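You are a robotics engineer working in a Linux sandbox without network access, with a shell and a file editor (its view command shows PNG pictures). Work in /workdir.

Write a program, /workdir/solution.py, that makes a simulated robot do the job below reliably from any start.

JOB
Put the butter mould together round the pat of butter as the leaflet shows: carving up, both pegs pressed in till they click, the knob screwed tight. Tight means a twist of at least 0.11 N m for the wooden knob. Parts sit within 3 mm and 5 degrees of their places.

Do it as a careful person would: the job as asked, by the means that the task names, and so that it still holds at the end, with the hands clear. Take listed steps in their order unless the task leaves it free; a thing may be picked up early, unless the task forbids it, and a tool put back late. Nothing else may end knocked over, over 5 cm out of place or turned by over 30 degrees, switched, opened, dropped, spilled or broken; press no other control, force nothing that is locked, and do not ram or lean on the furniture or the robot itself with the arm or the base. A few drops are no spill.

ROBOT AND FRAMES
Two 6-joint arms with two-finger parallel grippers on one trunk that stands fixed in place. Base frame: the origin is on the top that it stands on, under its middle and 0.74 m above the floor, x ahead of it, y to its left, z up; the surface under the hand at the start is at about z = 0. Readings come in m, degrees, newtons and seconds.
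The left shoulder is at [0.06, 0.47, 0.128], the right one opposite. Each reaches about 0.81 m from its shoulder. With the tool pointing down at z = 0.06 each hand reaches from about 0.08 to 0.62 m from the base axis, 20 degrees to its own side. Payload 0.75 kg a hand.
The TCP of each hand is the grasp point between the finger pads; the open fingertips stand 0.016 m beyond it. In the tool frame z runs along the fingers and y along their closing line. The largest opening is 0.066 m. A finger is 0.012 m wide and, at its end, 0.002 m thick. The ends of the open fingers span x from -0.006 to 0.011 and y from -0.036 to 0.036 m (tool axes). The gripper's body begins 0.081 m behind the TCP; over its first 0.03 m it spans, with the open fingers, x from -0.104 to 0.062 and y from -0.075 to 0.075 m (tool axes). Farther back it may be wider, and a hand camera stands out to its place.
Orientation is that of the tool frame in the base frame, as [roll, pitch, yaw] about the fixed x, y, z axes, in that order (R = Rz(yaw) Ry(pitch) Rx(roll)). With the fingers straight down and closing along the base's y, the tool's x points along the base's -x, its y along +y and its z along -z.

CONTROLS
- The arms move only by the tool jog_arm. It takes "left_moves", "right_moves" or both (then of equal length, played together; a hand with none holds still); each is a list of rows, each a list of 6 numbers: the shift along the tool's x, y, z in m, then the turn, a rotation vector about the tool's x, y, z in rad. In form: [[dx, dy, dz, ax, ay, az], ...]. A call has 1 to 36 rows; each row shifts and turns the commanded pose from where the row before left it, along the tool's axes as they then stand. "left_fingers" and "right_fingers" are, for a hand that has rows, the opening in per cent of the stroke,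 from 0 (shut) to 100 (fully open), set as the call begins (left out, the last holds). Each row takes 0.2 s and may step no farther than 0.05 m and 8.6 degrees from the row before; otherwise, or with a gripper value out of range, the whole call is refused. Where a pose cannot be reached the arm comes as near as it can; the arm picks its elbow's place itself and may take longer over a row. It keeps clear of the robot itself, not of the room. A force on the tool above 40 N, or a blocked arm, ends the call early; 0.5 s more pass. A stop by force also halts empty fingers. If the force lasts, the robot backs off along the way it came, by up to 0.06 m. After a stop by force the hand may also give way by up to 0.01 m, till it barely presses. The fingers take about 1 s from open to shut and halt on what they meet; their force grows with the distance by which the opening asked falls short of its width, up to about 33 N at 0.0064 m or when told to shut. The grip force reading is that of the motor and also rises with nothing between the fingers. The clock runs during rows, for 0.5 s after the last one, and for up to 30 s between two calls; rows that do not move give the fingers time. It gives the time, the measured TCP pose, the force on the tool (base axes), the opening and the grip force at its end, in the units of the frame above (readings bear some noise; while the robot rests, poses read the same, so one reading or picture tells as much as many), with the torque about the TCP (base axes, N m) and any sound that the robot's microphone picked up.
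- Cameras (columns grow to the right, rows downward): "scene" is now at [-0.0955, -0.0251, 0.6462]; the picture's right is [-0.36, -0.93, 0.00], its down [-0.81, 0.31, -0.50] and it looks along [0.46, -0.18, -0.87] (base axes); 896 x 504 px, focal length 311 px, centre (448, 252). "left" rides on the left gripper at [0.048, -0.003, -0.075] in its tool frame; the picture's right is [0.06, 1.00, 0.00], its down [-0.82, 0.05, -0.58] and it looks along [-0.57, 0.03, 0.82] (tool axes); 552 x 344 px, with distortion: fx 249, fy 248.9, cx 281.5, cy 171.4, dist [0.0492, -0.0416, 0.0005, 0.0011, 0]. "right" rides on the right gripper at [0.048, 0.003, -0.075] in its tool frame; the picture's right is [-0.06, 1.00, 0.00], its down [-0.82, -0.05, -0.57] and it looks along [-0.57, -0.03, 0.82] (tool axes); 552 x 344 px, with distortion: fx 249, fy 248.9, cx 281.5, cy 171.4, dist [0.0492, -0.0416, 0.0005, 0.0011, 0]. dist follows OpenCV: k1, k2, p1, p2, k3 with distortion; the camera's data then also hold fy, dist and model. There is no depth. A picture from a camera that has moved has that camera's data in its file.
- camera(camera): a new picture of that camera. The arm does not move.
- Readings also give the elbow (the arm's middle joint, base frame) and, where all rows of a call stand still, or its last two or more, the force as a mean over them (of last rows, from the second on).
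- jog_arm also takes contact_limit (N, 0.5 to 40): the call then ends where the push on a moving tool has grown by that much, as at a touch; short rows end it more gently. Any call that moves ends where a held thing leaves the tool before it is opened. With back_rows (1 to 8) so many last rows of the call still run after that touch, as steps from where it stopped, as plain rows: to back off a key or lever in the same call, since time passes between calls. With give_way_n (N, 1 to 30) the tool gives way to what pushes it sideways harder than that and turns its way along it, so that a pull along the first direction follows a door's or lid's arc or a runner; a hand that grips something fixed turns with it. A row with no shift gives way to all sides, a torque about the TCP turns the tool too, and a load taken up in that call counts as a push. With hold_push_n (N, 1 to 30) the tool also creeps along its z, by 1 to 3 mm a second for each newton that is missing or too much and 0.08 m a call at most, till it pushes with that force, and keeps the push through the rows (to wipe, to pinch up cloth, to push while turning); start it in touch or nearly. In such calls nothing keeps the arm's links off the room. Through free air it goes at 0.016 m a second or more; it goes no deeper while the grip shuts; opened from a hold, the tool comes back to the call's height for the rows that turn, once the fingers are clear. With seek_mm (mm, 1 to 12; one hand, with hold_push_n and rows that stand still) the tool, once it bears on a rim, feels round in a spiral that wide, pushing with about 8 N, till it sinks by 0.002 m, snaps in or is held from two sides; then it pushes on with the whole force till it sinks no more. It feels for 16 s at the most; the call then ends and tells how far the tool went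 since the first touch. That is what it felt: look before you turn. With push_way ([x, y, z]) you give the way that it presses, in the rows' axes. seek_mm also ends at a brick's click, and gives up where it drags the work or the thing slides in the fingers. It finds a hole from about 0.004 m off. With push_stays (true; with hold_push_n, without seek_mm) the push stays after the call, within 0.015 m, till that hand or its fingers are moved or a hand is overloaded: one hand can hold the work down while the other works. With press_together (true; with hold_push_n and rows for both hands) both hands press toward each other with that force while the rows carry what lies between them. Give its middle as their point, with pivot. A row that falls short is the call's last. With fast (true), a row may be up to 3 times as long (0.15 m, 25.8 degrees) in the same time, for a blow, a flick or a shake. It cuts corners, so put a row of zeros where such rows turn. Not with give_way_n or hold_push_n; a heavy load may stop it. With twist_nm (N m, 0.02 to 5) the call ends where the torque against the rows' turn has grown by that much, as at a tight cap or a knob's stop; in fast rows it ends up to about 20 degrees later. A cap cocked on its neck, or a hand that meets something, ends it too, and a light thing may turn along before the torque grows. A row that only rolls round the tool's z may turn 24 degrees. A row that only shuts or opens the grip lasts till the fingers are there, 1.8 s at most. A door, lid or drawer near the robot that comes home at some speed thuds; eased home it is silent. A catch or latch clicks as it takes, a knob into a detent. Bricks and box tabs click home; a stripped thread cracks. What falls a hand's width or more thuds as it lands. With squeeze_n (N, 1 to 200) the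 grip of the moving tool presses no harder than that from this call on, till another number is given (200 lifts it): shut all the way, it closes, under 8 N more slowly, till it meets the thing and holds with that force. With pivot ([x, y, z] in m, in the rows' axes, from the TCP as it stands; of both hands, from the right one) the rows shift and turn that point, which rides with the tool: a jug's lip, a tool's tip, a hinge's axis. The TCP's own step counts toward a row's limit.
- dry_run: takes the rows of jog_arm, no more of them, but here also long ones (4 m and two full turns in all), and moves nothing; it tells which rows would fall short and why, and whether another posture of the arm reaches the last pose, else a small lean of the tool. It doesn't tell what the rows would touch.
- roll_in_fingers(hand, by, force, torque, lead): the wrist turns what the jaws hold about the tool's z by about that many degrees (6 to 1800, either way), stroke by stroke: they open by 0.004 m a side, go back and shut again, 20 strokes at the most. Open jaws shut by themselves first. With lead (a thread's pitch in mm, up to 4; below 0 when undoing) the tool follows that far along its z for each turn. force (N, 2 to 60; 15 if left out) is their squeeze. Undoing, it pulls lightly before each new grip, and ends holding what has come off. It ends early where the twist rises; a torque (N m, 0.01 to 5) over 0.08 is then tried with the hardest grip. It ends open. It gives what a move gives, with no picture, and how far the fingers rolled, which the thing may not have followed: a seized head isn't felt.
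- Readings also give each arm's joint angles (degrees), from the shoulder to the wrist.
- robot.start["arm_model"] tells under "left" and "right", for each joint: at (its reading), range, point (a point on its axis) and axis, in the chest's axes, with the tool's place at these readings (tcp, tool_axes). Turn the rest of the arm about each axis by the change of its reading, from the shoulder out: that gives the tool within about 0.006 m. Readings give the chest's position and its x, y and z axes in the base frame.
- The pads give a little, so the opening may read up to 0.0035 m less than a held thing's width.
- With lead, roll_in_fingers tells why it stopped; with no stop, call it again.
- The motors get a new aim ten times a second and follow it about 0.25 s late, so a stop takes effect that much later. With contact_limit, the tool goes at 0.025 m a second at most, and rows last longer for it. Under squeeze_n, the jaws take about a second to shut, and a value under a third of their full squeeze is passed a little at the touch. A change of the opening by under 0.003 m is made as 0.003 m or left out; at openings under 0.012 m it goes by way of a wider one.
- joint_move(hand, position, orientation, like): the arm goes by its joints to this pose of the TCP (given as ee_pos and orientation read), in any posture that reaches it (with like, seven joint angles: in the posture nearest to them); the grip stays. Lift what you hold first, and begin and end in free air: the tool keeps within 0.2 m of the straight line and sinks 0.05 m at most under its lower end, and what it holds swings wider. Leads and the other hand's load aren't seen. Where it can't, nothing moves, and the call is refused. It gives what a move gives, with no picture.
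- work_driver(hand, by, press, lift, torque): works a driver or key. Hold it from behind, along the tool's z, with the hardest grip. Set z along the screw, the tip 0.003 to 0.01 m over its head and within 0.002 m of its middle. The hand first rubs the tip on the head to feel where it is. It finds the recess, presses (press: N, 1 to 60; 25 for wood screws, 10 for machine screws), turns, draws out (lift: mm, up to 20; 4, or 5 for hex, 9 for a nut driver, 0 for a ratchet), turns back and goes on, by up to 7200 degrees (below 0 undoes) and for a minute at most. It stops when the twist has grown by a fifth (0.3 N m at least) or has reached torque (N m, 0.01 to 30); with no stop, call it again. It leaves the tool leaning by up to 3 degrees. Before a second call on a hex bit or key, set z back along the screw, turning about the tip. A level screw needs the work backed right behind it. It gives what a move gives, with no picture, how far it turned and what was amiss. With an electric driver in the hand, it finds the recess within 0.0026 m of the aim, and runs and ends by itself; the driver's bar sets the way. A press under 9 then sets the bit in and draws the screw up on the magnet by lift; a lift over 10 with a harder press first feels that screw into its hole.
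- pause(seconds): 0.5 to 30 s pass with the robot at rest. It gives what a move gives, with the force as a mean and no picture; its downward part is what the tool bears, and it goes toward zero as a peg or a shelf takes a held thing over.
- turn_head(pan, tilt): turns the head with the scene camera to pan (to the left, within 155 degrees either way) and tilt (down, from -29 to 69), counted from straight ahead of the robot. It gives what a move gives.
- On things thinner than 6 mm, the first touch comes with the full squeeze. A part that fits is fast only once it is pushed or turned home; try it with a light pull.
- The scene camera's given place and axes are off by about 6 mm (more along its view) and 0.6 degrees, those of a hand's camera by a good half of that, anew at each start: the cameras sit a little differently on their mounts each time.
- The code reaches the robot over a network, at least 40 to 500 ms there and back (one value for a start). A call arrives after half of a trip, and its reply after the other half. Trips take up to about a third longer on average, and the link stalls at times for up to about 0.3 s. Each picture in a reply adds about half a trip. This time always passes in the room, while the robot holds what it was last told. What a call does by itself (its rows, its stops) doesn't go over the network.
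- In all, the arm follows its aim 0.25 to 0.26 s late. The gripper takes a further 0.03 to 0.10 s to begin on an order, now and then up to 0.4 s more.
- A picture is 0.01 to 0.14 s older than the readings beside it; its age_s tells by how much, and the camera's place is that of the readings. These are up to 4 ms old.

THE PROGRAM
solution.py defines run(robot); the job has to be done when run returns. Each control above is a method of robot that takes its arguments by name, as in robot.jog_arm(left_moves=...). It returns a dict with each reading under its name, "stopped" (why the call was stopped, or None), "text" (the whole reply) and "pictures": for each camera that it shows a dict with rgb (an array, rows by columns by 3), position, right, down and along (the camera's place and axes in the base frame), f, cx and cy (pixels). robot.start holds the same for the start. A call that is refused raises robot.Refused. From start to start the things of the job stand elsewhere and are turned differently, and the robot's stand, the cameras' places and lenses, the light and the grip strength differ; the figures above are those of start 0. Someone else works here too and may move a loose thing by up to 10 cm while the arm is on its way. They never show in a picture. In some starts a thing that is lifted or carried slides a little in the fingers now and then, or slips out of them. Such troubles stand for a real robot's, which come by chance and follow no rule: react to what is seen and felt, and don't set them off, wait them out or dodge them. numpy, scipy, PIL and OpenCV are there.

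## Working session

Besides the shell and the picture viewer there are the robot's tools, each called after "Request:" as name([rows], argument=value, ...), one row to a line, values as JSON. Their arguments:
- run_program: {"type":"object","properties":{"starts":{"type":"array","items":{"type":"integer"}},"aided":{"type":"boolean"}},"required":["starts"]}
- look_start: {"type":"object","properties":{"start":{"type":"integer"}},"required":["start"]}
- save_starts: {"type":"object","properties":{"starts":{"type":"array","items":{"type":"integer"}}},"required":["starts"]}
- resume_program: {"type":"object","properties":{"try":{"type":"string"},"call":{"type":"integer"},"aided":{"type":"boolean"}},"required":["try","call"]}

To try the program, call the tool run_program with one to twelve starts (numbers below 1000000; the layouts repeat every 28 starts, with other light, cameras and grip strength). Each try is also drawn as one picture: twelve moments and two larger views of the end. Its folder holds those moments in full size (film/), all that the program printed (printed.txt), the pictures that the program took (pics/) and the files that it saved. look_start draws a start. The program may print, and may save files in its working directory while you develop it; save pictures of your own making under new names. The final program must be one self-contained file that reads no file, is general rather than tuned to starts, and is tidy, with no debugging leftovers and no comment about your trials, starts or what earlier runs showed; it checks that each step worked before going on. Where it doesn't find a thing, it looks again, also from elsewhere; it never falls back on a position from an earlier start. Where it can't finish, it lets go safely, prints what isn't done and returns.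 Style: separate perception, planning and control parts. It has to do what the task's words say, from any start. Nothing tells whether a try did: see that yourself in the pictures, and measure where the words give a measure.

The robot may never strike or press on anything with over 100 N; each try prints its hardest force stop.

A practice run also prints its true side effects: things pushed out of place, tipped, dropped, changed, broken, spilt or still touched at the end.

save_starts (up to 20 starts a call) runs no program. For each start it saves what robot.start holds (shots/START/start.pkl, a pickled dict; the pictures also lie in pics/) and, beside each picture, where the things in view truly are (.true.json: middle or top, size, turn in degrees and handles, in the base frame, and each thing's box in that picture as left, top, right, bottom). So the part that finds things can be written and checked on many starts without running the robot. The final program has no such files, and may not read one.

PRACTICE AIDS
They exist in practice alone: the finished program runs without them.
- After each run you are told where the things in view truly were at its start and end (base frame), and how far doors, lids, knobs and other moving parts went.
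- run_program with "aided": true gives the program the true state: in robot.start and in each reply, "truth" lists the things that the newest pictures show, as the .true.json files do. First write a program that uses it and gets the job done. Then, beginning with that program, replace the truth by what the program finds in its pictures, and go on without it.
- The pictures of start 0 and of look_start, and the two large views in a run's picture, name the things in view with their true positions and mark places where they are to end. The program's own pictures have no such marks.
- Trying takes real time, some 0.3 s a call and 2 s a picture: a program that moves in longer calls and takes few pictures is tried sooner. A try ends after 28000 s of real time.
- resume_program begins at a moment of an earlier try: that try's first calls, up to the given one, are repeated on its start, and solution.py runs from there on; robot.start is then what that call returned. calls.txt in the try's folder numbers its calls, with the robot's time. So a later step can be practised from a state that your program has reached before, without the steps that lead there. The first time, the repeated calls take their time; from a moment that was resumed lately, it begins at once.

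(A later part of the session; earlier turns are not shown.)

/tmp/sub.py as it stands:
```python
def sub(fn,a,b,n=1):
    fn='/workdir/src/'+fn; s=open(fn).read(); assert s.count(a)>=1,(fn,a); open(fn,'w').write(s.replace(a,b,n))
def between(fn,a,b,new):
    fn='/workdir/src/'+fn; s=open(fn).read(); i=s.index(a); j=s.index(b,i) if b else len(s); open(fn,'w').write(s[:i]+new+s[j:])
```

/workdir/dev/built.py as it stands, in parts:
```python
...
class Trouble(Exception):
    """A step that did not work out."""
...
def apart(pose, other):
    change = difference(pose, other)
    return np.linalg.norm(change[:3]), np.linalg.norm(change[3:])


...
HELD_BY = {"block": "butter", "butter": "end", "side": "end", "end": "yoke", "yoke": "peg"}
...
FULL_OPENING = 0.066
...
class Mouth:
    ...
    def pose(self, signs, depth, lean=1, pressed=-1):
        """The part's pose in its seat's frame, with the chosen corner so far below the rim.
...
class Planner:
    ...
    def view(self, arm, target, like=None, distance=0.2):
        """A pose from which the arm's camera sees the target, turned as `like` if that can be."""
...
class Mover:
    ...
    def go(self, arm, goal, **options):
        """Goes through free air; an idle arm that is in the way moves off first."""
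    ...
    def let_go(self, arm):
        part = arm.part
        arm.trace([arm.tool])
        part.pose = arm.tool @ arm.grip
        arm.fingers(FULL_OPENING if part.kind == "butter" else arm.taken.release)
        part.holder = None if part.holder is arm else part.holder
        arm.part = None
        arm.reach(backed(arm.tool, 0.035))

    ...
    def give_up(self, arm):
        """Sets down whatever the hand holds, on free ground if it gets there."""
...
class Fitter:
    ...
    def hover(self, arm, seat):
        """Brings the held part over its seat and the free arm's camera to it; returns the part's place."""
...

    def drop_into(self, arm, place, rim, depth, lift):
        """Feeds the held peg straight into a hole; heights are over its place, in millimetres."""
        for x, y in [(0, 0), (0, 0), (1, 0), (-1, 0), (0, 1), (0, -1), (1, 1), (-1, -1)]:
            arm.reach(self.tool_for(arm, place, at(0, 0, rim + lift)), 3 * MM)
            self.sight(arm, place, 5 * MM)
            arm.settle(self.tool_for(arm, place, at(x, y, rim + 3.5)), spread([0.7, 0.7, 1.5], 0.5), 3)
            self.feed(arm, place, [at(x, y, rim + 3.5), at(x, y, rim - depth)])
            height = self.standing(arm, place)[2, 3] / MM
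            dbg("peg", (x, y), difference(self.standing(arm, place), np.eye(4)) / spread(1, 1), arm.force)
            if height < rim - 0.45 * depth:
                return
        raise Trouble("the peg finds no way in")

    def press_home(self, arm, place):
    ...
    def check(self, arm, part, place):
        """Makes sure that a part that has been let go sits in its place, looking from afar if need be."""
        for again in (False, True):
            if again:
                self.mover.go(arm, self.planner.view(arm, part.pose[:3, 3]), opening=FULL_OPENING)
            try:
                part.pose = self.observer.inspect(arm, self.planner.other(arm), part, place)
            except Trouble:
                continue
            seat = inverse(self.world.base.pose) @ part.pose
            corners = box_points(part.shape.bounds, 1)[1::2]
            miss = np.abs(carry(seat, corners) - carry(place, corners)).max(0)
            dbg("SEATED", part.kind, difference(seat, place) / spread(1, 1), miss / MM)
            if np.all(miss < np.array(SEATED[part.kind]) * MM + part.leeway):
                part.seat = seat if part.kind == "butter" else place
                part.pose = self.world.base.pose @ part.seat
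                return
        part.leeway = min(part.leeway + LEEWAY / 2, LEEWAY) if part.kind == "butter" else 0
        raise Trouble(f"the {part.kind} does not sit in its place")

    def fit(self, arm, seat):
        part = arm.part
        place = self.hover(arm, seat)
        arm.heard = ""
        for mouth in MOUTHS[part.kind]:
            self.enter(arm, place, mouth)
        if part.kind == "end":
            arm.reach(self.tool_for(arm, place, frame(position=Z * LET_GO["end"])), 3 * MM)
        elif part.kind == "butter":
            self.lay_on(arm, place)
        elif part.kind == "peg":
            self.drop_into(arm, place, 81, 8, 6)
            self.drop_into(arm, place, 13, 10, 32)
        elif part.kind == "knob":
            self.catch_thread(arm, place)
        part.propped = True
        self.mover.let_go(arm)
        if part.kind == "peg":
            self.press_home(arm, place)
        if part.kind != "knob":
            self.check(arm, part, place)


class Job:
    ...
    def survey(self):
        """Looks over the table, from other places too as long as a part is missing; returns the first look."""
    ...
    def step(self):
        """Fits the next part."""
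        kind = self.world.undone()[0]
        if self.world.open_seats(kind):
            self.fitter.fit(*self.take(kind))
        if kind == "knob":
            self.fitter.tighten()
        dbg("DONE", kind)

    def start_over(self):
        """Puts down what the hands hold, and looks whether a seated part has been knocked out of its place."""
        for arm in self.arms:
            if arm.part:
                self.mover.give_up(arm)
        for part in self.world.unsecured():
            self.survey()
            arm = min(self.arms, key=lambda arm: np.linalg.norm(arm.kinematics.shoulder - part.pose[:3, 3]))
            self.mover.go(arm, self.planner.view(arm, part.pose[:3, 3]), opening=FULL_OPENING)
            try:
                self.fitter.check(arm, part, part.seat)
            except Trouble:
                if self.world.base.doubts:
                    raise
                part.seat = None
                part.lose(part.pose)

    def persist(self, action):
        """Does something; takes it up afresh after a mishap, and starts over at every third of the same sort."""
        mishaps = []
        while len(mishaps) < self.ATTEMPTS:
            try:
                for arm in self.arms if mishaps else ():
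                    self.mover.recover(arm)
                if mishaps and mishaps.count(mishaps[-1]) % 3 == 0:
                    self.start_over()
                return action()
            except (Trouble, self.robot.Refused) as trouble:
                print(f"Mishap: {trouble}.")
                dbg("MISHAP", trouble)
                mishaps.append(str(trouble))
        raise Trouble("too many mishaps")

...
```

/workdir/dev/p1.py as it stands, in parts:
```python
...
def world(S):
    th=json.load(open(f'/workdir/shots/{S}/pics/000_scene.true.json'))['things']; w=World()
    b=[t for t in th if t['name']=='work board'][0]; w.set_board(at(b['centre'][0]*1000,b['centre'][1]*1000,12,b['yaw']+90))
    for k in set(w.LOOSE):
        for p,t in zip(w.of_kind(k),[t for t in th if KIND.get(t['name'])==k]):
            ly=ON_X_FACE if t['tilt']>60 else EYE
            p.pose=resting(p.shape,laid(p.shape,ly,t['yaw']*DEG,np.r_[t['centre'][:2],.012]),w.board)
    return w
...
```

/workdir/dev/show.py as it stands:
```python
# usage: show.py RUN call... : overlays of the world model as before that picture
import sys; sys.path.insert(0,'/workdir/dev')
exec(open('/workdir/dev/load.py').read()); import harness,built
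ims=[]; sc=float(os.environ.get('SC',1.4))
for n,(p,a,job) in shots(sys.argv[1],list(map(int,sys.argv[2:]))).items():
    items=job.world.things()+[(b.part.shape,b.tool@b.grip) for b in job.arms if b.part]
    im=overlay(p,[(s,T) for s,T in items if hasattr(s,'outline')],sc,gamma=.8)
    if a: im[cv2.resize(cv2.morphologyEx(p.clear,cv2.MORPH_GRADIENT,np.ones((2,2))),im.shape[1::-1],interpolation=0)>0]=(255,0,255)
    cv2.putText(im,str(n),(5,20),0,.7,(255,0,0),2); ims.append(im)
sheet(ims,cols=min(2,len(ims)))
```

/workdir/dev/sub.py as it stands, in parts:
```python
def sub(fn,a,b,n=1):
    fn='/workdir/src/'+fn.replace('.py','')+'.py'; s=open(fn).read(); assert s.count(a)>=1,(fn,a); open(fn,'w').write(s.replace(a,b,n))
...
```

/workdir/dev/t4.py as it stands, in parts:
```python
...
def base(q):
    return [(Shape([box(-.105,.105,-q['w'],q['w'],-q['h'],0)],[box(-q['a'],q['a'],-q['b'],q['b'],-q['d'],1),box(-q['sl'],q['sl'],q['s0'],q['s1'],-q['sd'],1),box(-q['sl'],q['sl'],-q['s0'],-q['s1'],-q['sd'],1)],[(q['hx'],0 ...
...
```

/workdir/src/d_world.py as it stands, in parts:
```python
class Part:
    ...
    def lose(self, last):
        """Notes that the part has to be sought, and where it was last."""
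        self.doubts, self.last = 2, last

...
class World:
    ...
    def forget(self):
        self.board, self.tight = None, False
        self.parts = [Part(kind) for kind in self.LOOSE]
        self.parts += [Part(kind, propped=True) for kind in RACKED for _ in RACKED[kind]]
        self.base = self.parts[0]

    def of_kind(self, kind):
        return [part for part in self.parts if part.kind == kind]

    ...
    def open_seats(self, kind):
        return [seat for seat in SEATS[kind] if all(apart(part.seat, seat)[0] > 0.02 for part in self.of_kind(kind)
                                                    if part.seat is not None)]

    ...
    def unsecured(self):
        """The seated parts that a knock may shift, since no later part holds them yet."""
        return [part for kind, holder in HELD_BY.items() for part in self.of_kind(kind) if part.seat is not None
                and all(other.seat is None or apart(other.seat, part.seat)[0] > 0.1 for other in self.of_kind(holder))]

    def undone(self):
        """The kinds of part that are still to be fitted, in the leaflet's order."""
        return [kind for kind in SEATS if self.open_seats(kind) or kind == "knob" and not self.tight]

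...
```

```bash
cd /workdir; sed -n 380,578p src/c_perception.py; ls runs/062_start183/pics | tail -60 | head -40; SC=1.4 python dev/show.py 062_start183 596 599 601 605 612 614 2>&1 | tail -3
```

```text
        """Rewards edges and colour where the pose has them, and punishes the colour round about."""
        edges = edges_in_sight(self.picture, shape, pose, others)
        if len(edges[0]) < 12:
            return 0
        inside = self.picture.silhouette(shape, pose)
        around = cv2.dilate(inside, np.ones((15, 15))) - cv2.dilate(inside, np.ones((3, 3)))
        colour = ((likeness * inside).sum() - (likeness ** 2 * around).sum()) / inside.sum()
        return edge_agreement(self.picture, edges, pose[None], 0.8)[0] + colour

    def candidates(self, shape, lying, board, likeness):
        """The likeliest level poses of a part that lies in a given way, by colour and edges."""
        picture, found = self.picture, []
        places = np.array(list(itertools.product(span(0.3, 0.005) + 0.35, span(0.6, 0.005), [0])))
        places[:, 2] = ground_height(places, board)
        density = picture.sample(cv2.GaussianBlur(likeness, (0, 0), 5),
                                 picture.pixels(places + 0.7 * Z * np.ptp((shape.bounds @ lying.T)[:, 2])))
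        spots = places[density > 0.3 * density.max()]
        tiles = np.unique(np.floor(spots[:, :2] / 0.12), axis=0, return_inverse=True)[1].ravel()
        round_part = shape.profile is not None and lying is EYE
        yaws = [0] if round_part else np.arange(0, 180 if lying is EYE else 360, 6)
        for tile, yaw in itertools.product(np.unique(tiles), yaws):
            poses = np.tile(laid(shape, lying, yaw * DEG, np.zeros(3)), (np.sum(tiles == tile), 1, 1))
            poses[:, :3, 3] += spots[tiles == tile]
            edges = thinned(edges_in_sight(picture, shape, poses[len(poses) // 2]), 70)
            if len(edges[0]) > 12:
                inside = picture.pixels(carry(poses, thinned([shape.core], 30)[0]))
                scores = edge_agreement(picture, edges, poses, 1.2) + 0.7 * picture.sample(likeness, inside).mean(1)
                found += [(scores[k], poses[k]) for k in np.argsort(-scores)[:2]]
        chosen = []
        for _, pose in sorted(found, key=lambda item: -item[0])[:100]:
            if all(apart(pose, other)[0] > 0.008 or apart(pose, other)[1] > 10 * DEG for other in chosen):
                chosen.append(pose)
        return chosen[:6]

    def near(self, shape, pose, likeness, others):
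        prior = weights(spread([10, 10, 1], [1, 1, 8]))
        pose = fit_edges(self.picture, shape, pose, prior, others, reaches=(4, 3, 2, 1.5)).pose
        return Fit(pose, self.merit(shape, pose, likeness, others))

    def find(self, kind, board, others):
        """The best fit of a kind of part anywhere but in the places of the other things."""
        shape, best = SHAPES[kind], Fit(None)
        likeness = self.likeness(kind, others)
        for lying in LYING.get(kind, [EYE]):
            for pose in self.candidates(shape, lying, board, likeness):
                for rest in rests_near(shape, pose, board):
                    best = max(best, self.near(shape, rest, likeness, others), key=lambda fit: fit.quality)
        return best

    def mark_new(self, part, others):
        """Marks the part's colour where it is new, and the part's old place where that looks as it did."""
        picture, before = self.picture, part.backdrop
        picture.mark_warm(picture.board_redness(others[0][1], others))
        picture.new = self.likeness(part.kind, others if before is None else [])
        if before is not None:
            ratio = np.log(cv2.GaussianBlur(picture.light + 0.01, (0, 0), 1) / before.light)
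            change = np.linalg.norm(ratio - np.median(ratio, (0, 1)), axis=2)
            changed = np.clip((change - 0.15) / 0.15, 0, 1)
            picture.new = np.sqrt(picture.new) * (changed + before.covered * (1 - 1.7 * changed))
            picture.warm = picture.warm * np.maximum(changed, np.maximum(before.covered, 0.4))

    def newest_spot(self, part):
        """Where most is marked as new, the nearer to where the part was lost the better, and not yet searched."""
        spots = np.array(list(itertools.product(span(0.32, 0.005) + 0.37, span(0.6, 0.005), [0.04])))
        density = self.picture.sample(cv2.GaussianBlur(self.picture.new, (0, 0), 8), self.picture.pixels(spots))
        if part.last is not None:
            density = (density + 0.003) / (1 + (np.linalg.norm((spots - part.last[:3, 3])[:, :2], axis=1) / 0.15) ** 3)
        for spot in part.sought:
            density *= np.where(np.linalg.norm(spots - spot, axis=1) < 0.05, 0.1, 1)
        return spots[np.argmax(density)]


class Backdrop:
    """The scene as it was while a part still lay in a known place, that place, and the pixels that it covered."""

    def __init__(self, picture, part):
        self.light, self.pose = cv2.GaussianBlur(picture.light + 0.01, (0, 0), 1), part.pose
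        self.covered = cv2.dilate(picture.silhouette(part.shape, part.pose), np.ones((3, 3)))


class Search:
    """Finds a part that may lie in any way near a spot, from the scene's picture and some from close by.

    Poses climb first on where the pictures' colours leave room for the part, then on their edges as well.
    """

    CELL = 4 * MM

    def __init__(self, kind, spot, scene, pictures, things, slots):
        shape = SHAPES[kind]
        self.kind, self.shape, self.pictures, self.things = kind, shape, pictures, things
        self.chance, self.middle = np.random.default_rng(0), shape.bounds.mean(0)
        reach = span(np.linalg.norm(np.ptp(shape.bounds, axis=0)) / 2 + 0.06, self.CELL)
        grid = np.stack(np.meshgrid(spot[0] + reach, spot[1] + reach, np.arange(-0.012, 0.18, self.CELL),
                                    indexing="ij"), -1)
        self.cells = cells = grid.reshape(-1, 3)
        room = np.min([box_distance(carry(inverse(pose), cells), other.boxes) for other, pose in things + [TABLE]], 0)
        for slot in slots:
            room = np.maximum(room, MM - box_distance(carry(inverse(slot), cells), shape.boxes))
        self.room = room.reshape(grid.shape[:3])
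        for picture in pictures:
            picture.align(things)
            picture.mark_new(things)
        votes = [(picture.sample(picture.new + 2 * picture.warm - 2, picture.pixels(cells))
                  * picture.in_sight(cells, things)) for picture in [scene] + pictures]
        self.votes = gaussian_filter(np.mean(votes, 0).reshape(grid.shape[:3]), 0.6)
        inside = self.chance.uniform(*shape.bounds, (3000, 3))
        self.inside = inside[box_distance(inside, shape.boxes) < 0][:60]
        self.hull = np.concatenate(thinned([shape.skin], 50) + [box_points(b, 1) for b in shape.boxes[:3]])
        self.usual = len(pictures) * len(shape.outline(np.ones(3))[0])
        for picture in pictures:
            picture.mask_edges(things)

    def at(self, volume, poses, points):
        places = (carry(poses, points) - self.cells[0]) / self.CELL
        return map_coordinates(volume, np.moveaxis(places, -1, 0), order=1, mode="nearest")

    def colour(self, poses):
        """How well the poses suit the pictures' colours, while they touch other things but are not inside them."""
        room = self.at(self.room, poses, self.hull)
        return (self.at(self.votes, poses, self.inside).mean(-1)
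                - np.maximum(np.abs(room.min(-1)) - 3 * MM, 0) / 0.03 + np.minimum(room + MM, 0).mean(-1) / 0.004)

    def near(self, poses, count, step):
        """For each pose, itself and some more about a step from it."""
        change = self.chance.normal(size=(len(poses), count, 6)) * self.chance.uniform(0.2, 1, (len(poses), count, 1))
        change[:, 0] = 0
        change[..., :3] *= step
        change[..., 3:] *= step / np.hypot(np.roll(self.size, 1), np.roll(self.size, 2)) * 2.5
        turns = turn(change[..., 3:].reshape(-1, 3)).reshape(len(poses), count, 3, 3)
        motion = np.tile(np.eye(4), (len(poses), count, 1, 1))
        motion[..., :3, :3], motion[..., :3, 3] = turns, change[..., :3] + self.middle - turns @ self.middle
        return poses[:, None] @ motion

    @property
    def size(self):
        return np.ptp(self.shape.bounds, axis=0)

    def distinct(self, poses, scores, most, gap):
        """The best of the poses that put the shape in different places."""
        corners, chosen = carry(poses, box_points(self.shape.bounds, 1)), []
        for k in np.argsort(-scores):
            gaps = np.linalg.norm(corners[chosen][:, :, None] - corners[k], axis=-1).min(2).mean(1)
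            if len(chosen) < most and np.all(gaps > gap):
                chosen.append(k)
        return poses[chosen]

    def by_colour(self):
        likely = self.cells[np.argsort(-np.where(self.room > 0, self.votes, -9).ravel())[:1500]]
        poses = np.tile(np.eye(4), (20000, 1, 1))
        poses[:, :3, :3] = Rotation.random(len(poses), random_state=0).as_matrix()
        poses[:, :3, 3] = self.chance.choice(likely, len(poses)) - poses[:, :3, :3] @ self.middle
        poses = poses[np.argsort(-self.colour(poses))[:600]]
        for step in np.geomspace(12 * MM, 3 * MM, 10):
            trials = self.near(poses, 12, step)
            poses = trials[np.arange(len(poses)), self.colour(trials).argmax(1)]
        return self.distinct(poses, self.colour(poses), 80, 6 * MM)

    def by_edges(self, pose, step):
        """The best pose about a step from the given one, and its score."""
        trials = self.near(pose[None], 150, step)[0]
        scores = 0.5 * self.colour(trials)
        for picture in self.pictures:
            edges = edges_in_sight(picture, self.shape, pose, self.things)
            if len(edges[0]) > 5:
                agreement = edge_agreement(picture, thinned(edges, 70), trials, 1.2 if step < 2.5 * MM else 2.5)
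                scores += (agreement - 0.2) * len(edges[0]) / self.usual
        return trials[scores.argmax()], scores.max()

    def climbed(self, poses, steps):
        for step in steps:
            poses, scores = map(np.array, zip(*[self.by_edges(pose, step * MM) for pose in poses]))
        dbg("search", np.sort(scores)[::-1][:8])
        return poses, scores

    def flips(self, pose):
        """The poses in which the shape fills about the same room; only the most upright where they look alike."""
        centre = frame(position=self.middle + Z * 5 * MM * (self.kind == "side"))
        poses = [pose @ centre @ frame(turn(axis * np.pi)) @ inverse(centre) for axis in (0 * X, X, Y, Z)]
        return [max(poses, key=lambda flip: flip[2, 2])] if self.kind in ("butter", "end", "plate") else poses

    def polished(self, pose):
        """The pose fitted to the edges of all pictures at once."""
        for reaches in ((4, 3), (2, 1.5)):
            prior = weights(spread(3, 3))
            fits = [fit_edges(picture, self.shape, pose, prior, self.things, reaches) for picture in self.pictures]
            pose = fuse([pose], [prior], [([fit], spread(1.5, 0.3)) for fit in fits])[0]
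        counts = [fit.count for fit in fits]
        dbg("polished", *[f"{fit.quality:.2f}/{fit.count}" for fit in fits], pose[:3, 3] / MM, pose[2, :3])
        return Fit(pose, np.dot([fit.quality for fit in fits], counts) / (sum(counts) + 20), sum(counts))

    def best(self, seeds):
        poses = np.array([*self.by_colour(), *seeds])
        for steps, most in (((6, 4, 3), 30), ((4, 3, 2, 2), 3)):
            poses = self.distinct(*self.climbed(poses, steps), most, 4 * MM)
        poses, scores = self.climbed([flip for pose in poses for flip in self.flips(pose)], (2, 1.5, 1, 1))
        fits = [self.polished(pose) for pose in poses]
        dbg("merits", np.array([fit.quality for fit in fits]), scores)
        return fits[np.argmax(scores + [fit.quality + 0.02 * fit.pose[2, 2] for fit in fits])]
720_scene.json
720_scene.png
723_left.json
723_left.png
726_left.json
726_left.png
731_right.json
731_right.png
734_right.json
734_right.png
737_right.json
737_right.png
743_scene.json
743_scene.png
746_left.json
746_left.png
749_left.json
749_left.png
754_right.json
754_right.png
757_right.json
757_right.png
760_right.json
760_right.png
766_scene.json
766_scene.png
769_left.json
769_left.png
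772_left.json
772_left.png
777_right.json
777_right.png
780_right.json
780_right.png
783_right.json
783_right.png
789_scene.json
789_scene.png
792_left.json
792_left.png
```

View /tmp/a.png

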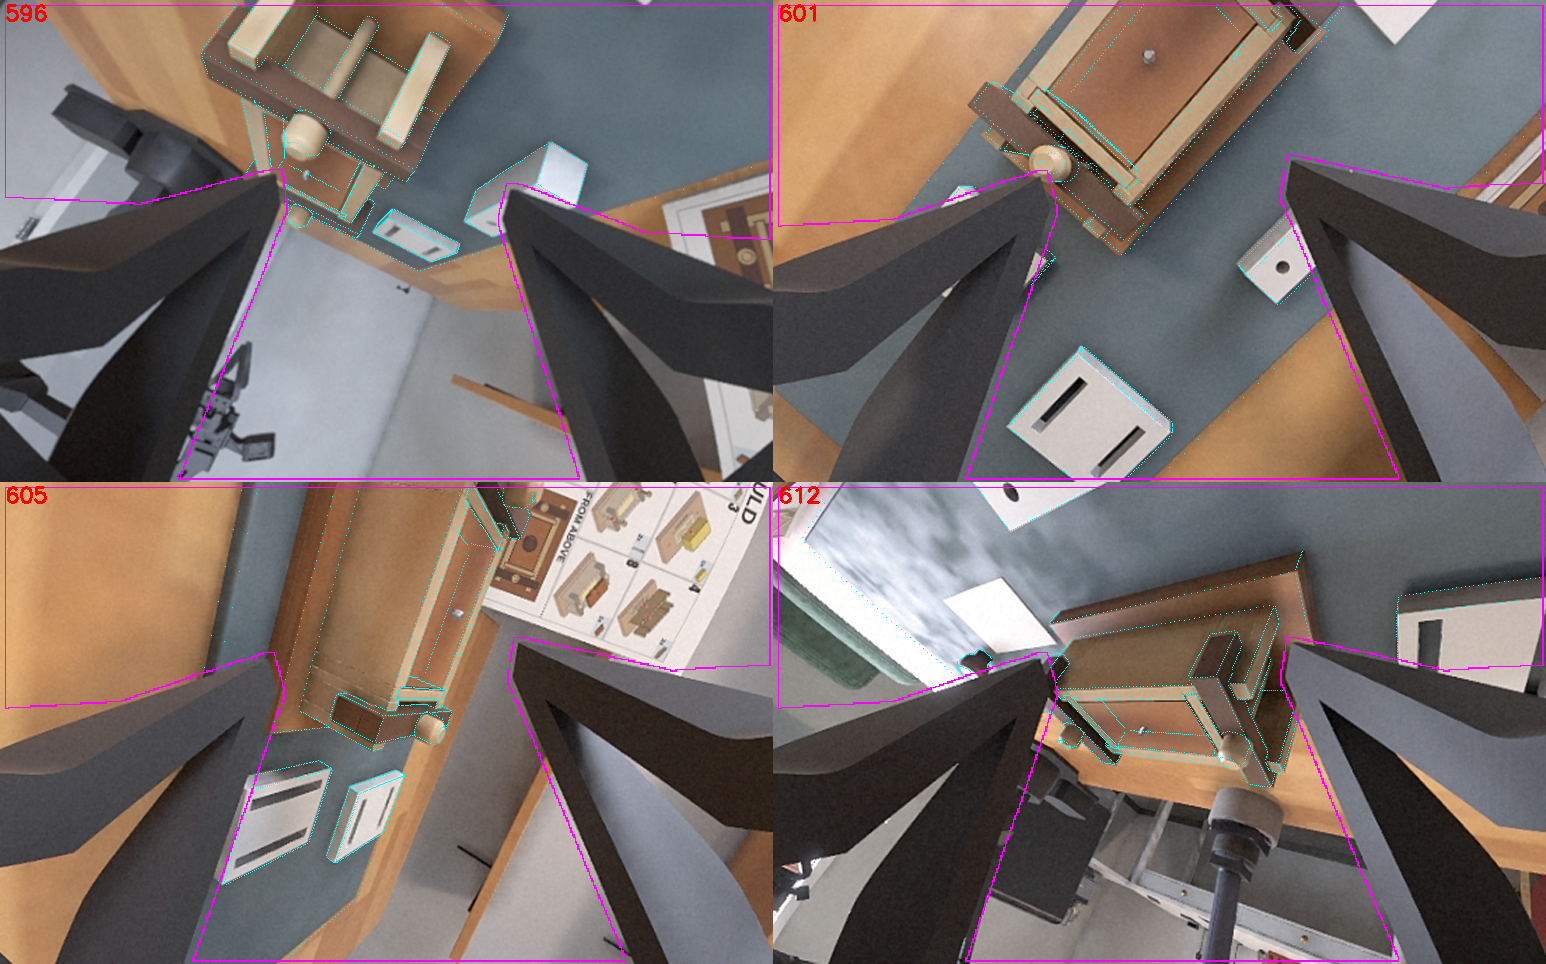

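```bash
cd /workdir; cat dev/show.py; ls runs/062_start183/pics | grep png | awk -F_ '$1>575 && $1<630' | tr '\n' ' '; ls runs/062_start183; cat dev/exp_plain.py dev/exp_drop.py
```

```text
# usage: show.py RUN call... : overlays of the world model as before that picture
import sys; sys.path.insert(0,'/workdir/dev')
exec(open('/workdir/dev/load.py').read()); import harness,built
ims=[]; sc=float(os.environ.get('SC',1.4))
for n,(p,a,job) in shots(sys.argv[1],list(map(int,sys.argv[2:]))).items():
    items=job.world.things()+[(b.part.shape,b.tool@b.grip) for b in job.arms if b.part]
    im=overlay(p,[(s,T) for s,T in items if hasattr(s,'outline')],sc,gamma=.8)
    if a: im[cv2.resize(cv2.morphologyEx(p.clear,cv2.MORPH_GRADIENT,np.ones((2,2))),im.shape[1::-1],interpolation=0)>0]=(255,0,255)
    cv2.putText(im,str(n),(5,20),0,.7,(255,0,0),2); ims.append(im)
sheet(ims,cols=min(2,len(ims)))
578_right.png 579_left.png 586_right.png 587_left.png 602_right.png 603_left.png 609_scene.png 612_left.png 615_left.png 617_left.png 623_left.png 628_left.png 629_right.png calls.txt
ck_cal.pkl
ck_last.pkl
ck_s1.pkl
ck_s10.pkl
ck_s2.pkl
ck_s3.pkl
ck_s4.pkl
ck_s5.pkl
ck_s6.pkl
ck_s7.pkl
ck_s8.pkl
ck_s9.pkl
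dbg.txt
film
film.png
log.pkl
pics
printed.txt
solution.py
from built import *
import built,harness,time,pickle
from harness import save
S=spread(1,1)
RESUME=None
def main(job):
    if not hasattr(job,'done'):
        job.persist(job.calibrate); job.done=0; save(job,'cal')
    job.world.__dict__.setdefault('tight',False)
    while job.world.undone() and job.done<18:
        job.persist(job.step); job.done+=1; save(job,f's{job.done}')
    job.clear_hands(); print('ALL DONE')
from built import *
import built,harness,time,pickle
from harness import save
S=spread(1,1)
RESUME=None
DROP=dict(block=.15,butter=.1,side=.4,end=.4,yoke=.35,peg=.6,plate=.4,knob=.9)
rng=np.random.default_rng()
state={'armed':False,'left':None}
jog0,fetch0,seek0=Arm.jog,Mover.fetch,Mover.seek
def jog(arm,poses,opening=None,**o):
    if state['armed'] and arm.part and opening is None and not o:
        if state['left'] is None: state['left']=rng.uniform(.02,.17)
        d=np.cumsum([apart(a,b)[0] for a,b in zip([arm.command]+poses,poses)])
        k=int(np.searchsorted(d,state['left'])); state['left']-=d[-1]
        if k<len(poses):
            state['armed']=False
            k=max(k-1,0)
            if k: jog0(arm,poses[:k])
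            jog0(arm,poses[k:k+3],min(.066,arm.taken.width+.006),squeeze_n=200); arm.wait(1); jog0(arm,[arm.command],0)
            built.dbg('DROPPED',arm.part.kind,(arm.tool@arm.grip)[:3,3]*1000)
            raise Trouble('dropped on purpose')
    return jog0(arm,poses,opening,**o)
def seek(m,part,survey):
    seek0(m,part,survey)
Arm.jog=jog
def main(job):
    if not hasattr(job,'done'):
        job.persist(job.calibrate); job.done=0; save(job,'cal')
    job.world.__dict__.setdefault('tight',False)
    while job.world.undone() and job.done<18:
        state.update(armed=rng.random()<DROP[job.world.undone()[0]],left=None)
        job.persist(job.step); job.done+=1; save(job,f's{job.done}')
    job.clear_hands(); print('ALL DONE')
```

```bash
cd /workdir; grep -n -B1 -A6 "^HELD_BY\|^SEATS\|^ALIKE" src/b_models.py; cat /tmp/t21.py; python /tmp/t21.py 2>&1 | tail -30 | cut -c1-250; cat dev/load.py
```

```text
196-# Where the parts belong, in the base's frame and in the leaflet's order, and the turns that leave each as it is.
197:SEATS = {"block": [at(0, 0, 8)], "butter": [at(0, 0, 48)], "side": [at(0, -36, 62), at(0, 36, 62, 180)],
198-         "end": [at(54.1, 0, 62), at(-54.1, 0, 62)], "yoke": [at(73, 0, 68), at(-73, 0, 68)],
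199-         "peg": [at(73, 0, 83.5), at(-73, 0, 83.5)], "plate": [at(0, 0, 60)], "knob": [at(0, 0, 94)]}
200-ROUND = [at(0, 0, 0, yaw) for yaw in range(0, 360, 20)]
201:ALIKE = {kind: {"side": ROUND[:1], "peg": ROUND, "knob": ROUND}.get(kind, ROUND[::9]) for kind in SEATS}
202-
203-# The later parts that keep a seated part from being knocked out of its place.
204:HELD_BY = {"block": "butter", "butter": "end", "side": "end", "end": "yoke", "yoke": "peg"}
205-
206-# The ways in which a loose part may lie.
207-ON_X_FACE, ON_Y_FACE = turn(Y * 90 * DEG), turn(X * 90 * DEG)
208-LYING = {"yoke": [EYE, ON_X_FACE], "side": [ON_Y_FACE, ON_Y_FACE.T], "end": [ON_X_FACE], "peg": [ON_X_FACE]}
209-
210-# The room that a lost part may take up round the spot where it is sought, and the work board in tiles.
import glob,re
import numpy as np
np.set_printoptions(precision=1,suppress=True,linewidth=200)
one,two=[],[]
for f in sorted(glob.glob('/workdir/runs/0[3-6]*/dbg.txt')):
    L=open(f).read().split('\n'); lean=None
    for i,l in enumerate(L):
        w=l.split()
        if len(w)>2 and w[1]=='ROUTE': lean=w[-2]
        if len(w)>4 and w[1]=='peg' and w[2].startswith('('):
            v=[float(x) for x in l[l.find('[')+1:l.find(']')].split()]
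            nxt=next((m for m in L[i+1:] if len(m.split())>1 and m.split()[1] in('press','peg','MISHAP')),'')
            (one if v[2]>40 else two).append((v[2],f.split('/')[-2],w[0],w[2]+w[3],lean,v[0],v[1],nxt[:90]))
print(len(one),np.histogram([x[0] for x in one],np.arange(68,88,1))[0])
print(len(two),np.histogram([x[0] for x in two],np.arange(0,18,1))[0])
for x in sorted(two):
    if x[0]>7.7: print(x)
for x in sorted(one):
    if x[0]>76.3: print(x)
(13.06, '058_start150', '466', '(1,0)', '-0.94', 2.0, 3.44, '473 peg (-1, 0) [ 0.88  2.9  13.17  1.3  -0.61 -0.03] [1.5 2.9 5.6]')
(13.07, '048_start39', '460', '(0,0)', '-0.98', 1.14, 1.35, '467 peg (0, 0) [ 0.21  0.19  7.11  0.36 -0.15 -0.07] [ 0.4  1.9 -0.9]')
(13.09, '059_start158', '511', '(0,0)', '-0.94', 1.96, -1.34, '518 peg (0, 0) [ 0.21 -1.    7.14 -0.5  -0.24 -0.17] [-1.8  2.3  0.2]')
(13.1, '049_start2', '604', '(0,0)', '-0.94', 0.84, -3.27, '610 peg (0, 0) [ 1.91 -2.4  13.4  -1.48 -0.83 -0.08] [ 2.5 -4.4  4.2]')
(13.17, '058_start150', '473', '(-1,0)', '-0.94', 0.88, 2.9, '479 peg (0, 1) [ 2.58  3.58 12.84  1.3  -0.89  0.46] [ 0.2 -0.2  3.4]')
(13.33, '058_start140', '510', '(0,0)', '-0.94', 1.52, 1.04, '516 peg (1, 0) [ 1.45  1.19  7.19  0.58 -0.34 -0.12] [0.8 3.3 1.5]')
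(13.4, '049_start2', '610', '(0,0)', '-0.94', 1.91, -2.4, '617 peg (1, 0) [ 1.15 -0.04  6.12 -0.49 -0.32  0.26] [ 1.6 -5.6  1.7]')
(76.42, '049_start18', '454', '(0,0)', '-0.98', 0.92, 0.91, '461 peg (0, 0) [ 0.59  1.07  7.42  0.47 -0.23 -0.07] [2.8 5.3 4.4]')
(76.64, '062_start181', '869', '(0,0)', '-0.94', 0.64, 0.0, '876 peg (0, 0) [ 0.81 -1.36  7.55 -0.22 -0.5   0.22] [ 1.6 -1.9  1.5]')
(76.73, '062_start181', '605', '(0,0)', '-0.94', 0.28, 1.24, '610 peg (0, 0) [ 0.55  1.73  7.15  0.44 -0.35 -0.01] [0.4 1.7 2.6]')
(76.85, '058_start148', '652', '(0,0)', '-0.98', 0.37, 1.05, '659 peg (0, 0) [ 0.67  1.29  7.36  0.43 -0.2  -0.01] [1.7 3.1 1.1]')
(76.85, '059_start153', '541', '(0,0)', '-0.87', -0.03, -0.08, '547 peg (0, 0) [ 0.79 -1.54  9.34 -0.48 -0.46  0.28] [-0.9  1.5  0.9]')
(76.98, '054_start120', '825', '(0,0)', '-0.87', 0.08, 0.07, '832 peg (0, 0) [-1.27  0.54  8.27  0.14  0.7  -0.05] [-2.2  5.4  1.3]')
(78.85, '060_start175', '605', '(0,0)', '-0.87', 0.9, -1.96, '611 peg (0, 0) [ 0.36  0.21 75.7  -0.2  -0.12  0.34] [ 0.2 -1.3  0.6]')
(78.91, '050_start36', '643', '(0,0)', '-0.94', 0.83, -0.18, '650 peg (0, 0) [ 0.21  0.67 70.08 -0.    0.08  0.06] [ 3.1  5.3 -0.6]')
(79.05, '062_start181', '737', '(1,0)', '-0.77', 2.77, -0.88, '744 peg (-1, 0) [ 2.22 -1.16 84.53 -1.16 -0.87  0.34] [ 2.6 -0.9  5.3]')
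(80.07, '062_start181', '730', '(0,0)', '-0.77', 2.49, -0.63, '737 peg (1, 0) [ 2.77 -0.88 79.05 -0.56 -0.29 -0.09] [ 2.9 -2.1  3.1]')
(80.39, '060_start169', '481', '(0,0)', '-0.94', 1.48, -0.25, '486 peg (0, 0) [-0.01 -0.18 75.2  -0.12 -0.14 -0.09] [ 0.2  0.3 -0.5]')
(80.4, '062_start181', '751', '(0,1)', '-0.77', 3.94, 1.51, '758 peg (0, -1) [ 2.62  0.68 75.69 -0.11 -0.44 -0.07] [ 0.4  1.9 -0.4]')
(80.5, '054_start118', '626', '(0,0)', '-0.94', 0.72, -3.38, '633 peg (0, 0) [-0.3   0.8  73.46 -0.08 -0.12 -0.26] [-1.   2.2 -2.1]')
(80.74, '049_start6', '643', '(1,0)', '-0.94', 2.55, -3.27, '650 peg (-1, 0) [-0.65 -0.63 73.64 -0.15 -0.21 -0.09] [ 2.3 -5.2  2.5]')
(80.88, '059_start153', '485', '(0,0)', '-0.94', 0.79, 1.59, '491 peg (0, 0) [-0.99 -1.4  73.67 -0.19  0.1  -0.11] [-1.2 -2.8 -2.9]')
(81.01, '060_start174', '529', '(0,0)', '-0.94', 2.04, -3.8, '536 peg (0, 0) [ 0.58 -0.14 73.11  0.1  -0.31 -0.04] [ 1.3 -2.2 -2.1]')
(81.06, '049_start6', '636', '(0,0)', '-0.94', 2.58, -3.06, '643 peg (1, 0) [ 2.55 -3.27 80.74 -1.26 -0.47 -0.17] [ 1.4 -3.2  5.5]')
(81.16, '050_start48', '548', '(0,0)', '-0.94', 1.69, 2.01, '553 peg (0, 0) [-0.05 -0.3  71.37 -0.18 -0.02  0.09] [-0.2 -2.3 -1.9]')
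(81.31, '058_start140', '492', '(0,0)', '-0.94', 0.36, 0.56, '497 peg (0, 0) [-0.75 -0.22 72.7   0.14  0.09 -0.18] [-1.9 -1.4 -2.5]')
(81.49, '062_start181', '723', '(0,0)', '-0.77', 3.41, -0.14, '730 peg (0, 0) [ 2.49 -0.63 80.07 -0.94 -0.72  0.22] [ 6.4 -6.6  4.4]')
(81.73, '049_start6', '630', '(0,0)', '-0.94', 1.21, -2.69, '636 peg (0, 0) [ 2.58 -3.06 81.06 -1.09 -0.59 -0.25] [ 1.9 -3.8  5.2]')
(82.67, '062_start183', '529', '(0,0)', '-0.94', -0.36, 0.11, '536 peg (0, 0) [ 0.79  0.38 69.   -0.04  0.04 -0.26] [5.7 9.3 2. ]')
(84.53, '062_start181', '744', '(-1,0)', '-0.77', 2.22, -1.16, '751 peg (0, 1) [ 3.94  1.51 80.4  -0.96 -0.59  0.4 ] [ 6.5 -5.4  4.9]')
import glob as _g, pickle, sys, time, os
sys.path.insert(0,"/workdir/dev")
for _f in sorted(_g.glob('/workdir/src/[a-z]_*.py')): exec(compile(open(_f).read(),_f,'exec'))
def dbg(*a): print("   ",*[round(float(x),2) if isinstance(x,(float,np.floating)) else x for x in a])
np.set_printoptions(precision=2,suppress=True,linewidth=190)
KIND={'butter mould base':'base','carved print block':'block','butter pat':'butter','grooved side board':'side','end board':'end','clamp yoke':'yoke','press plate':'plate','locking peg':'peg','wooden knob':'knob','work board':'board'}
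def overlay(p,items,sc=2,crop=None,gamma=1):
    im=cv2.resize((255*(p.rgb/255.)**gamma).astype(np.uint8),None,fx=sc,fy=sc,interpolation=cv2.INTER_CUBIC)
    for k,(sh,T) in enumerate(items):
        P,D,_=edges_in_sight(p,sh,T,[it for j,it in enumerate(items) if j!=k])
        for u in (p.pixels(carry(T,P))+.5)*sc-.5: cv2.circle(im,(int(round(u[0])),int(round(u[1]))),1 if sc>2 else 0,(0,255,255),-1)
    return im if crop is None else im[int(crop[1]*sc):int(crop[3]*sc),int(crop[0]*sc):int(crop[2]*sc)]
def sheet(ims,fn='/tmp/a.png',cols=2,rot=False):
    h=max(i.shape[0] for i in ims);w=max(i.shape[1] for i in ims); W=np.zeros((h*((len(ims)+cols-1)//cols),w*cols,3),np.uint8)
    for k,i in enumerate(ims): W[k//cols*h:k//cols*h+i.shape[0],k%cols*w:k%cols*w+i.shape[1]]=i[::-1,::-1] if rot else i
    cv2.imwrite(fn,W[...,::-1])
def scatter(x,y,c=None,size=(300,240),title=''):
    im=np.full((size[1],size[0],3),255,np.uint8); x=np.asarray(x,float); y=np.asarray(y,float)
    fx=lambda v:int(30+(v-x.min())/(np.ptp(x)+1e-9)*(size[0]-40)); fy=lambda v:int(size[1]-20-(v-y.min())/(np.ptp(y)+1e-9)*(size[1]-35))
    cv2.line(im,(fx(0),0),(fx(0),size[1]),(200,200,200)); cv2.line(im,(0,fy(0)),(size[0],fy(0)),(200,200,200))
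    pal=[(0,0,0),(255,0,0),(0,0,255),(0,160,0),(255,160,0),(200,0,200)]
    for k in range(len(x)): cv2.circle(im,(fx(x[k]),fy(y[k])),2,pal[int(c[k])%6] if c is not None else pal[0],-1)
    for t,p in ((f'{y.max():.2f} {title}',(0,12)),(f'{y.min():.2f}',(0,size[1]-18)),(f'{x.min():.2f}',(25,size[1]-4)),(f'{x.max():.2f}',(size[0]-45,size[1]-4))): cv2.putText(im,t,p,0,0.4,(0,0,0))
    return im
def jac(k,q):
    T=k.forward(q); return np.array([difference(k.forward(q+1e-6*e),T)/1e-6 for e in np.eye(6)]).T
def shots(run,which=None):
    import harness
    st,L=harness.read_log(sorted(_g.glob(f'/workdir/runs/{run}*'))[0]); out={}
    for n,name,kw,r,snap in L:
        if name!='camera' or (which and n not in which): continue
        harness.unpacked(r)
        job=harness.restore(snap); cam=kw['camera']; p=Picture(r['pictures'][cam]); a=None
        if cam!='scene':
            a=job.arms[cam=='right']; a.read=p.pose@inverse((getattr(a,"read_mount",None) if hasattr(a,"read_mount") else a.calibration.read_mount)); p.pose=a.tool@a.calibration.mount; p.mask_fingers(a.tool,a.opening); a.calibration.board_redness is None or p.mark_warm(a.calibration.board_redness)
        out[n]=(p,a,job)
    return out
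S=spread(1,1)
```

```bash
cd /workdir; cat runs/05[4-9]_*/dbg.txt runs/06*/dbg.txt | grep MISHAP | sed -e 's/^[0-9]* MISHAP //' -e 's/row [0-9]*/row N/' | cut -c1-110 | sort | uniq -c | sort -rn | head -40; ls -d runs/05[4-9]_* runs/06* | wc -l
```

```text
     56 dropped on purpose
     11 the butter does not sit in its place
      9 the left arm has no free path
      8 something is in the way of the left arm
      7 the hands cannot bring the side to its place
      7 the hands cannot bring the knob to its place
      7 the butter cannot be gripped as planned
      6 the plate is nowhere to be seen
      5 the left arm was stopped: stopped in row N (left hand): the held thing left the tool; the commanded pose is no
      4 the end does not sit in its place
      4 the end cannot be gripped as planned
      4 the block finds no way in
      3 the right arm was stopped: stopped in row N (right hand): the held thing left the tool; the commanded pose is 
      3 the mould is not to be seen where it should be
      3 the fingers did not close on the block as they should
      3 the butter is not where it was
      2 the side is not where it was
      2 the plate is not where it was
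      2 the knob is not where it was
      2 the hands cannot bring the plate to its place
      2 the block does not sit in its place
      1 the yoke is nowhere to be seen
      1 the yoke cannot be passed on
      1 the yoke cannot be gripped as planned
      1 the side cannot be put in as it is held
      1 the right arm is held back
      1 the peg finds no way in
      1 the peg does not click
      1 the peg did not stay in the fingers
      1 the peg cannot be passed on
      1 the fingers did not close on the end as they should
      1 the fingers did not close on the butter as they should
      1 the block is not where it was
      1 the block cannot be gripped as planned
      1 something is in the way of the right arm
64
```

```bash
cd /workdir; cp -r src /tmp/src_bak_062; cat > /tmp/e1.py <<'EOF'
exec(open('/workdir/dev/sub.py').read())
sub('h_job','''    def drop_into(self, arm, place, rim, depth, lift):
        """Feeds the held peg straight into a hole; heights are over its place, in millimetres."""
        for x, y in [(0, 0), (0, 0), (1, 0), (-1, 0), (0, 1), (0, -1), (1, 1), (-1, -1)]:
''','''    def drop_into(self, arm, place, rim, least, depth, lift):
        """Feeds the held peg into a hole, and returns how often it had to be lifted again; sizes in millimetres."""
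        for count, (x, y) in enumerate([(0, 0), (0, 0), (1, 0), (-1, 0), (0, 1), (0, -1), (1, 1), (-1, -1)]):
''')
sub('h_job','''            if height < rim - 0.45 * depth:
                return
        raise Trouble("the peg finds no way in")
''','''            if height < rim - least:
                return count
        raise Trouble("the peg finds no way in")

    def thread(self, arm, place):
        """Feeds the held peg through its yoke into the base; a peg that is lifted again may drag the yoke along."""
        yoke = min(self.world.of_kind("yoke"), key=lambda yoke: apart(yoke.seat, place)[0])
        self.drop_into(arm, place, rim=81, least=3.3, depth=8, lift=6)
        if self.drop_into(arm, place, rim=13, least=2, depth=10, lift=32):
            self.check(arm, yoke, yoke.seat)
''')
sub('h_job','''            self.drop_into(arm, place, 81, 8, 6)
            self.drop_into(arm, place, 13, 10, 32)
''','''            self.thread(arm, place)
''')
sub('h_job','''        for again in (False, True):
            if again:
                self.mover.go(arm, self.planner.view(arm, part.pose[:3, 3]), opening=FULL_OPENING)
''','''        free = self.planner.other(arm) if arm.part else arm
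        for again in (False, True):
            if again:
                self.mover.go(free, self.planner.view(free, part.pose[:3, 3]), opening=FULL_OPENING)
''')
sub('h_job','''        part = arm.part
        place = self.hover(arm, seat)
        arm.heard = ""
''','''        part, self.world.jostled = arm.part, True
        place = self.hover(arm, seat)
        arm.heard = ""
''')
sub('h_job','''        if part.kind != "knob":
            self.check(arm, part, place)
''','''        self.world.jostled = False
        if part.kind != "knob":
            self.check(arm, part, place)

    def review(self, part, seat):
        """Whether a part that no hand has just let go sits in a seat, as the nearer free hand sees it."""
        spot = (self.world.base.pose @ seat)[:3, 3]
        arm = min((arm for arm in self.planner.arms if not arm.part),
                  key=lambda arm: np.linalg.norm(arm.kinematics.shoulder - spot))
        self.mover.go(arm, self.planner.view(arm, spot), opening=FULL_OPENING)
        try:
            self.check(arm, part, seat)
        except Trouble:
            if self.world.base.doubts:
                raise
            return False
        return True
''')
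sub('h_job','''    def start_over(self):
        """Puts down what the hands hold, and looks whether a seated part has been knocked out of its place."""
        for arm in self.arms:
            if arm.part:
                self.mover.give_up(arm)
        for part in self.world.unsecured():
            self.survey()
            arm = min(self.arms, key=lambda arm: np.linalg.norm(arm.kinematics.shoulder - part.pose[:3, 3]))
            self.mover.go(arm, self.planner.view(arm, part.pose[:3, 3]), opening=FULL_OPENING)
            try:
                self.fitter.check(arm, part, part.seat)
            except Trouble:
                if self.world.base.doubts:
                    raise
                part.seat = None
                part.lose(part.pose)
''','''    def audit(self):
        """Looks whether a seated part has been knocked out of its place."""
        self.world.jostled = False
        for part in self.world.unsecured():
            self.survey()
            if not self.fitter.review(part, part.seat):
                part.seat = None
                part.lose(part.pose)

    def empty_hands(self, but=None):
        for arm in self.arms:
            if arm.part and arm.part.kind != but:
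                self.mover.give_up(arm)
''')
sub('h_job','''                if mishaps and mishaps.count(mishaps[-1]) % 3 == 0:
                    self.start_over()
                return action()
''','''                if mishaps and mishaps.count(mishaps[-1]) % 3 == 0:
                    self.empty_hands()
                    self.world.jostled = True
                if self.world.jostled:
                    self.audit()
                return action()
''')
sub('h_job','''        kind = self.world.undone()[0]
        if self.world.open_seats(kind):
''','''        kind = self.world.undone()[0]
        self.empty_hands(but=kind)
        if self.world.open_seats(kind):
''')
sub('d_world','self.board, self.tight = None, False','self.board, self.tight, self.jostled = None, False, False')
sub('d_world','''        return [part for kind, holder in HELD_BY.items() for part in self.of_kind(kind) if part.seat is not None
                and all(other.seat is None or apart(other.seat, part.seat)[0] > 0.1 for other in self.of_kind(holder))]
''','''        return [part for kind, holder in HELD_BY.items() for part in self.of_kind(kind) if part.seat is not None
                and all(other.holder or other.doubts > 1 or other.pose is None or apart(other.pose, part.pose)[0] > 0.08
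                        for other in self.of_kind(holder))]
''')
EOF
python /tmp/e1.py; cat dev/sub.py; sed -n 1,60p dev/harness.py
```

```text
def sub(fn,a,b,n=1):
    fn='/workdir/src/'+fn.replace('.py','')+'.py'; s=open(fn).read(); assert s.count(a)>=1,(fn,a); open(fn,'w').write(s.replace(a,b,n))
def between(fn,a,b,new):
    fn='/workdir/src/'+fn.replace('.py','')+'.py'; s=open(fn).read(); i=s.index(a); j=s.index(b,i) if b else len(s); open(fn,'w').write(s[:i]+new+s[j:])
import pickle,time,os,traceback,importlib,io,sys,cv2,numpy as np
np.set_printoptions(precision=2,suppress=True,linewidth=200)
import built
def packed(r):
    r=dict(r)
    if r.get('pictures'): r['pictures']={k:{**d,'rgb':cv2.imencode('.png',np.asarray(d['rgb']))[1]} for k,d in r['pictures'].items()}
    return r
def unpacked(r):
    for d in (r.get('pictures') or {}).values(): d['rgb']=cv2.imdecode(d['rgb'],-1)
    return r
def read_log(run):
    f=open(run+'/log.pkl','rb'); st=unpacked(pickle.load(f)); L=[]
    try:
        while True: L.append(pickle.load(f))
    except (EOFError,pickle.UnpicklingError): return st,L
class Proxy:
    """Counts and logs the calls."""
    def __init__(s,robot,n=0):
        s.r=robot; s.n=n; s.start=robot.start; s.Refused=robot.Refused; s.clock=robot.start.get('clock',0); s.job=None; s.real=0
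        s.log=open('log.pkl','wb'); pickle.dump(packed(robot.start),s.log)
    def __getattr__(s,name):
        if name.startswith('__'): raise AttributeError(name)
        def f(**k):
            t=time.time(); r=getattr(s.r,name)(**k); s.n+=1; built.CALL[0]=s.n; s.clock=r.get('clock',s.clock); s.real+=time.time()-t
            s.last=r; s.dt=time.time()-t
            if r.get('stopped') or r.get('heard'): built.dbg('EVENT',name,r.get('stopped'),r.get('heard'))
            pickle.dump((s.n,name,k,packed(r),snapshot(s.job) if name=='camera' else None),s.log); s.log.flush(); return r
        return f
def bare(d):
    p=built.Picture.__new__(built.Picture); p.__dict__.update(d); p.clear=cv2.imdecode(d['clear'],-1); return p
def nothing(): return None
def bare_backdrop(png,bits,pose):
    b=built.Backdrop.__new__(built.Backdrop); b.light=(cv2.imdecode(png,-1).astype(np.float32)/250)**2; b.pose=pose; b.covered=np.unpackbits(bits).reshape(b.light.shape[:2]); return b
class P(pickle.Pickler):
    full=False
    def persistent_id(s,o):
        if isinstance(o,Proxy): return 'robot'
        if isinstance(o,built.Shape):
            for k,v in built.SHAPES.items():
                if v is o: return k
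    def reducer_override(s,o):
        if isinstance(o,built.Picture): return bare,({**{k:getattr(o,k) for k in('focal','centre','distortion','pose')},'clear':cv2.imencode('.png',o.clear)[1]},)
        if isinstance(o,built.Backdrop): return (bare_backdrop,(cv2.imencode('.png',(o.light**.5*250).round().astype(np.uint8))[1],np.packbits(o.covered),o.pose)) if s.full else (nothing,())
        return NotImplemented
class U(pickle.Unpickler):
    robot=None
    def persistent_load(s,k): return s.robot if k=='robot' else built.SHAPES[k]
def snapshot(job,full=False):
    b=io.BytesIO(); p=P(b); p.full=full; p.dump(job); return b.getvalue()
def restore(data,robot=None):
    u=U(io.BytesIO(data)); u.robot=robot; return u.load()
def save(job,name):
    pickle.dump((job.robot.n,snapshot(job,True)),open(f'ck_{name}.pkl','wb')); built.dbg(f'[ck {name} call {job.robot.n} t={job.robot.clock:.0f} real {time.time()-T0:.0f} robot {job.robot.real:.0f} cpu {time.process_time():.0f}]')
def run(robot):
    global T0; T0=time.time()
    import exp
    p=Proxy(robot); built.OUT[0]=open('dbg.txt','w',buffering=1)
    if exp.RESUME:
        p.n,data=pickle.load(open(f'/workdir/runs/{exp.RESUME[0]}/ck_{exp.RESUME[1]}.pkl','rb')); job=restore(data,p)
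    else: job=built.Job(p)
```

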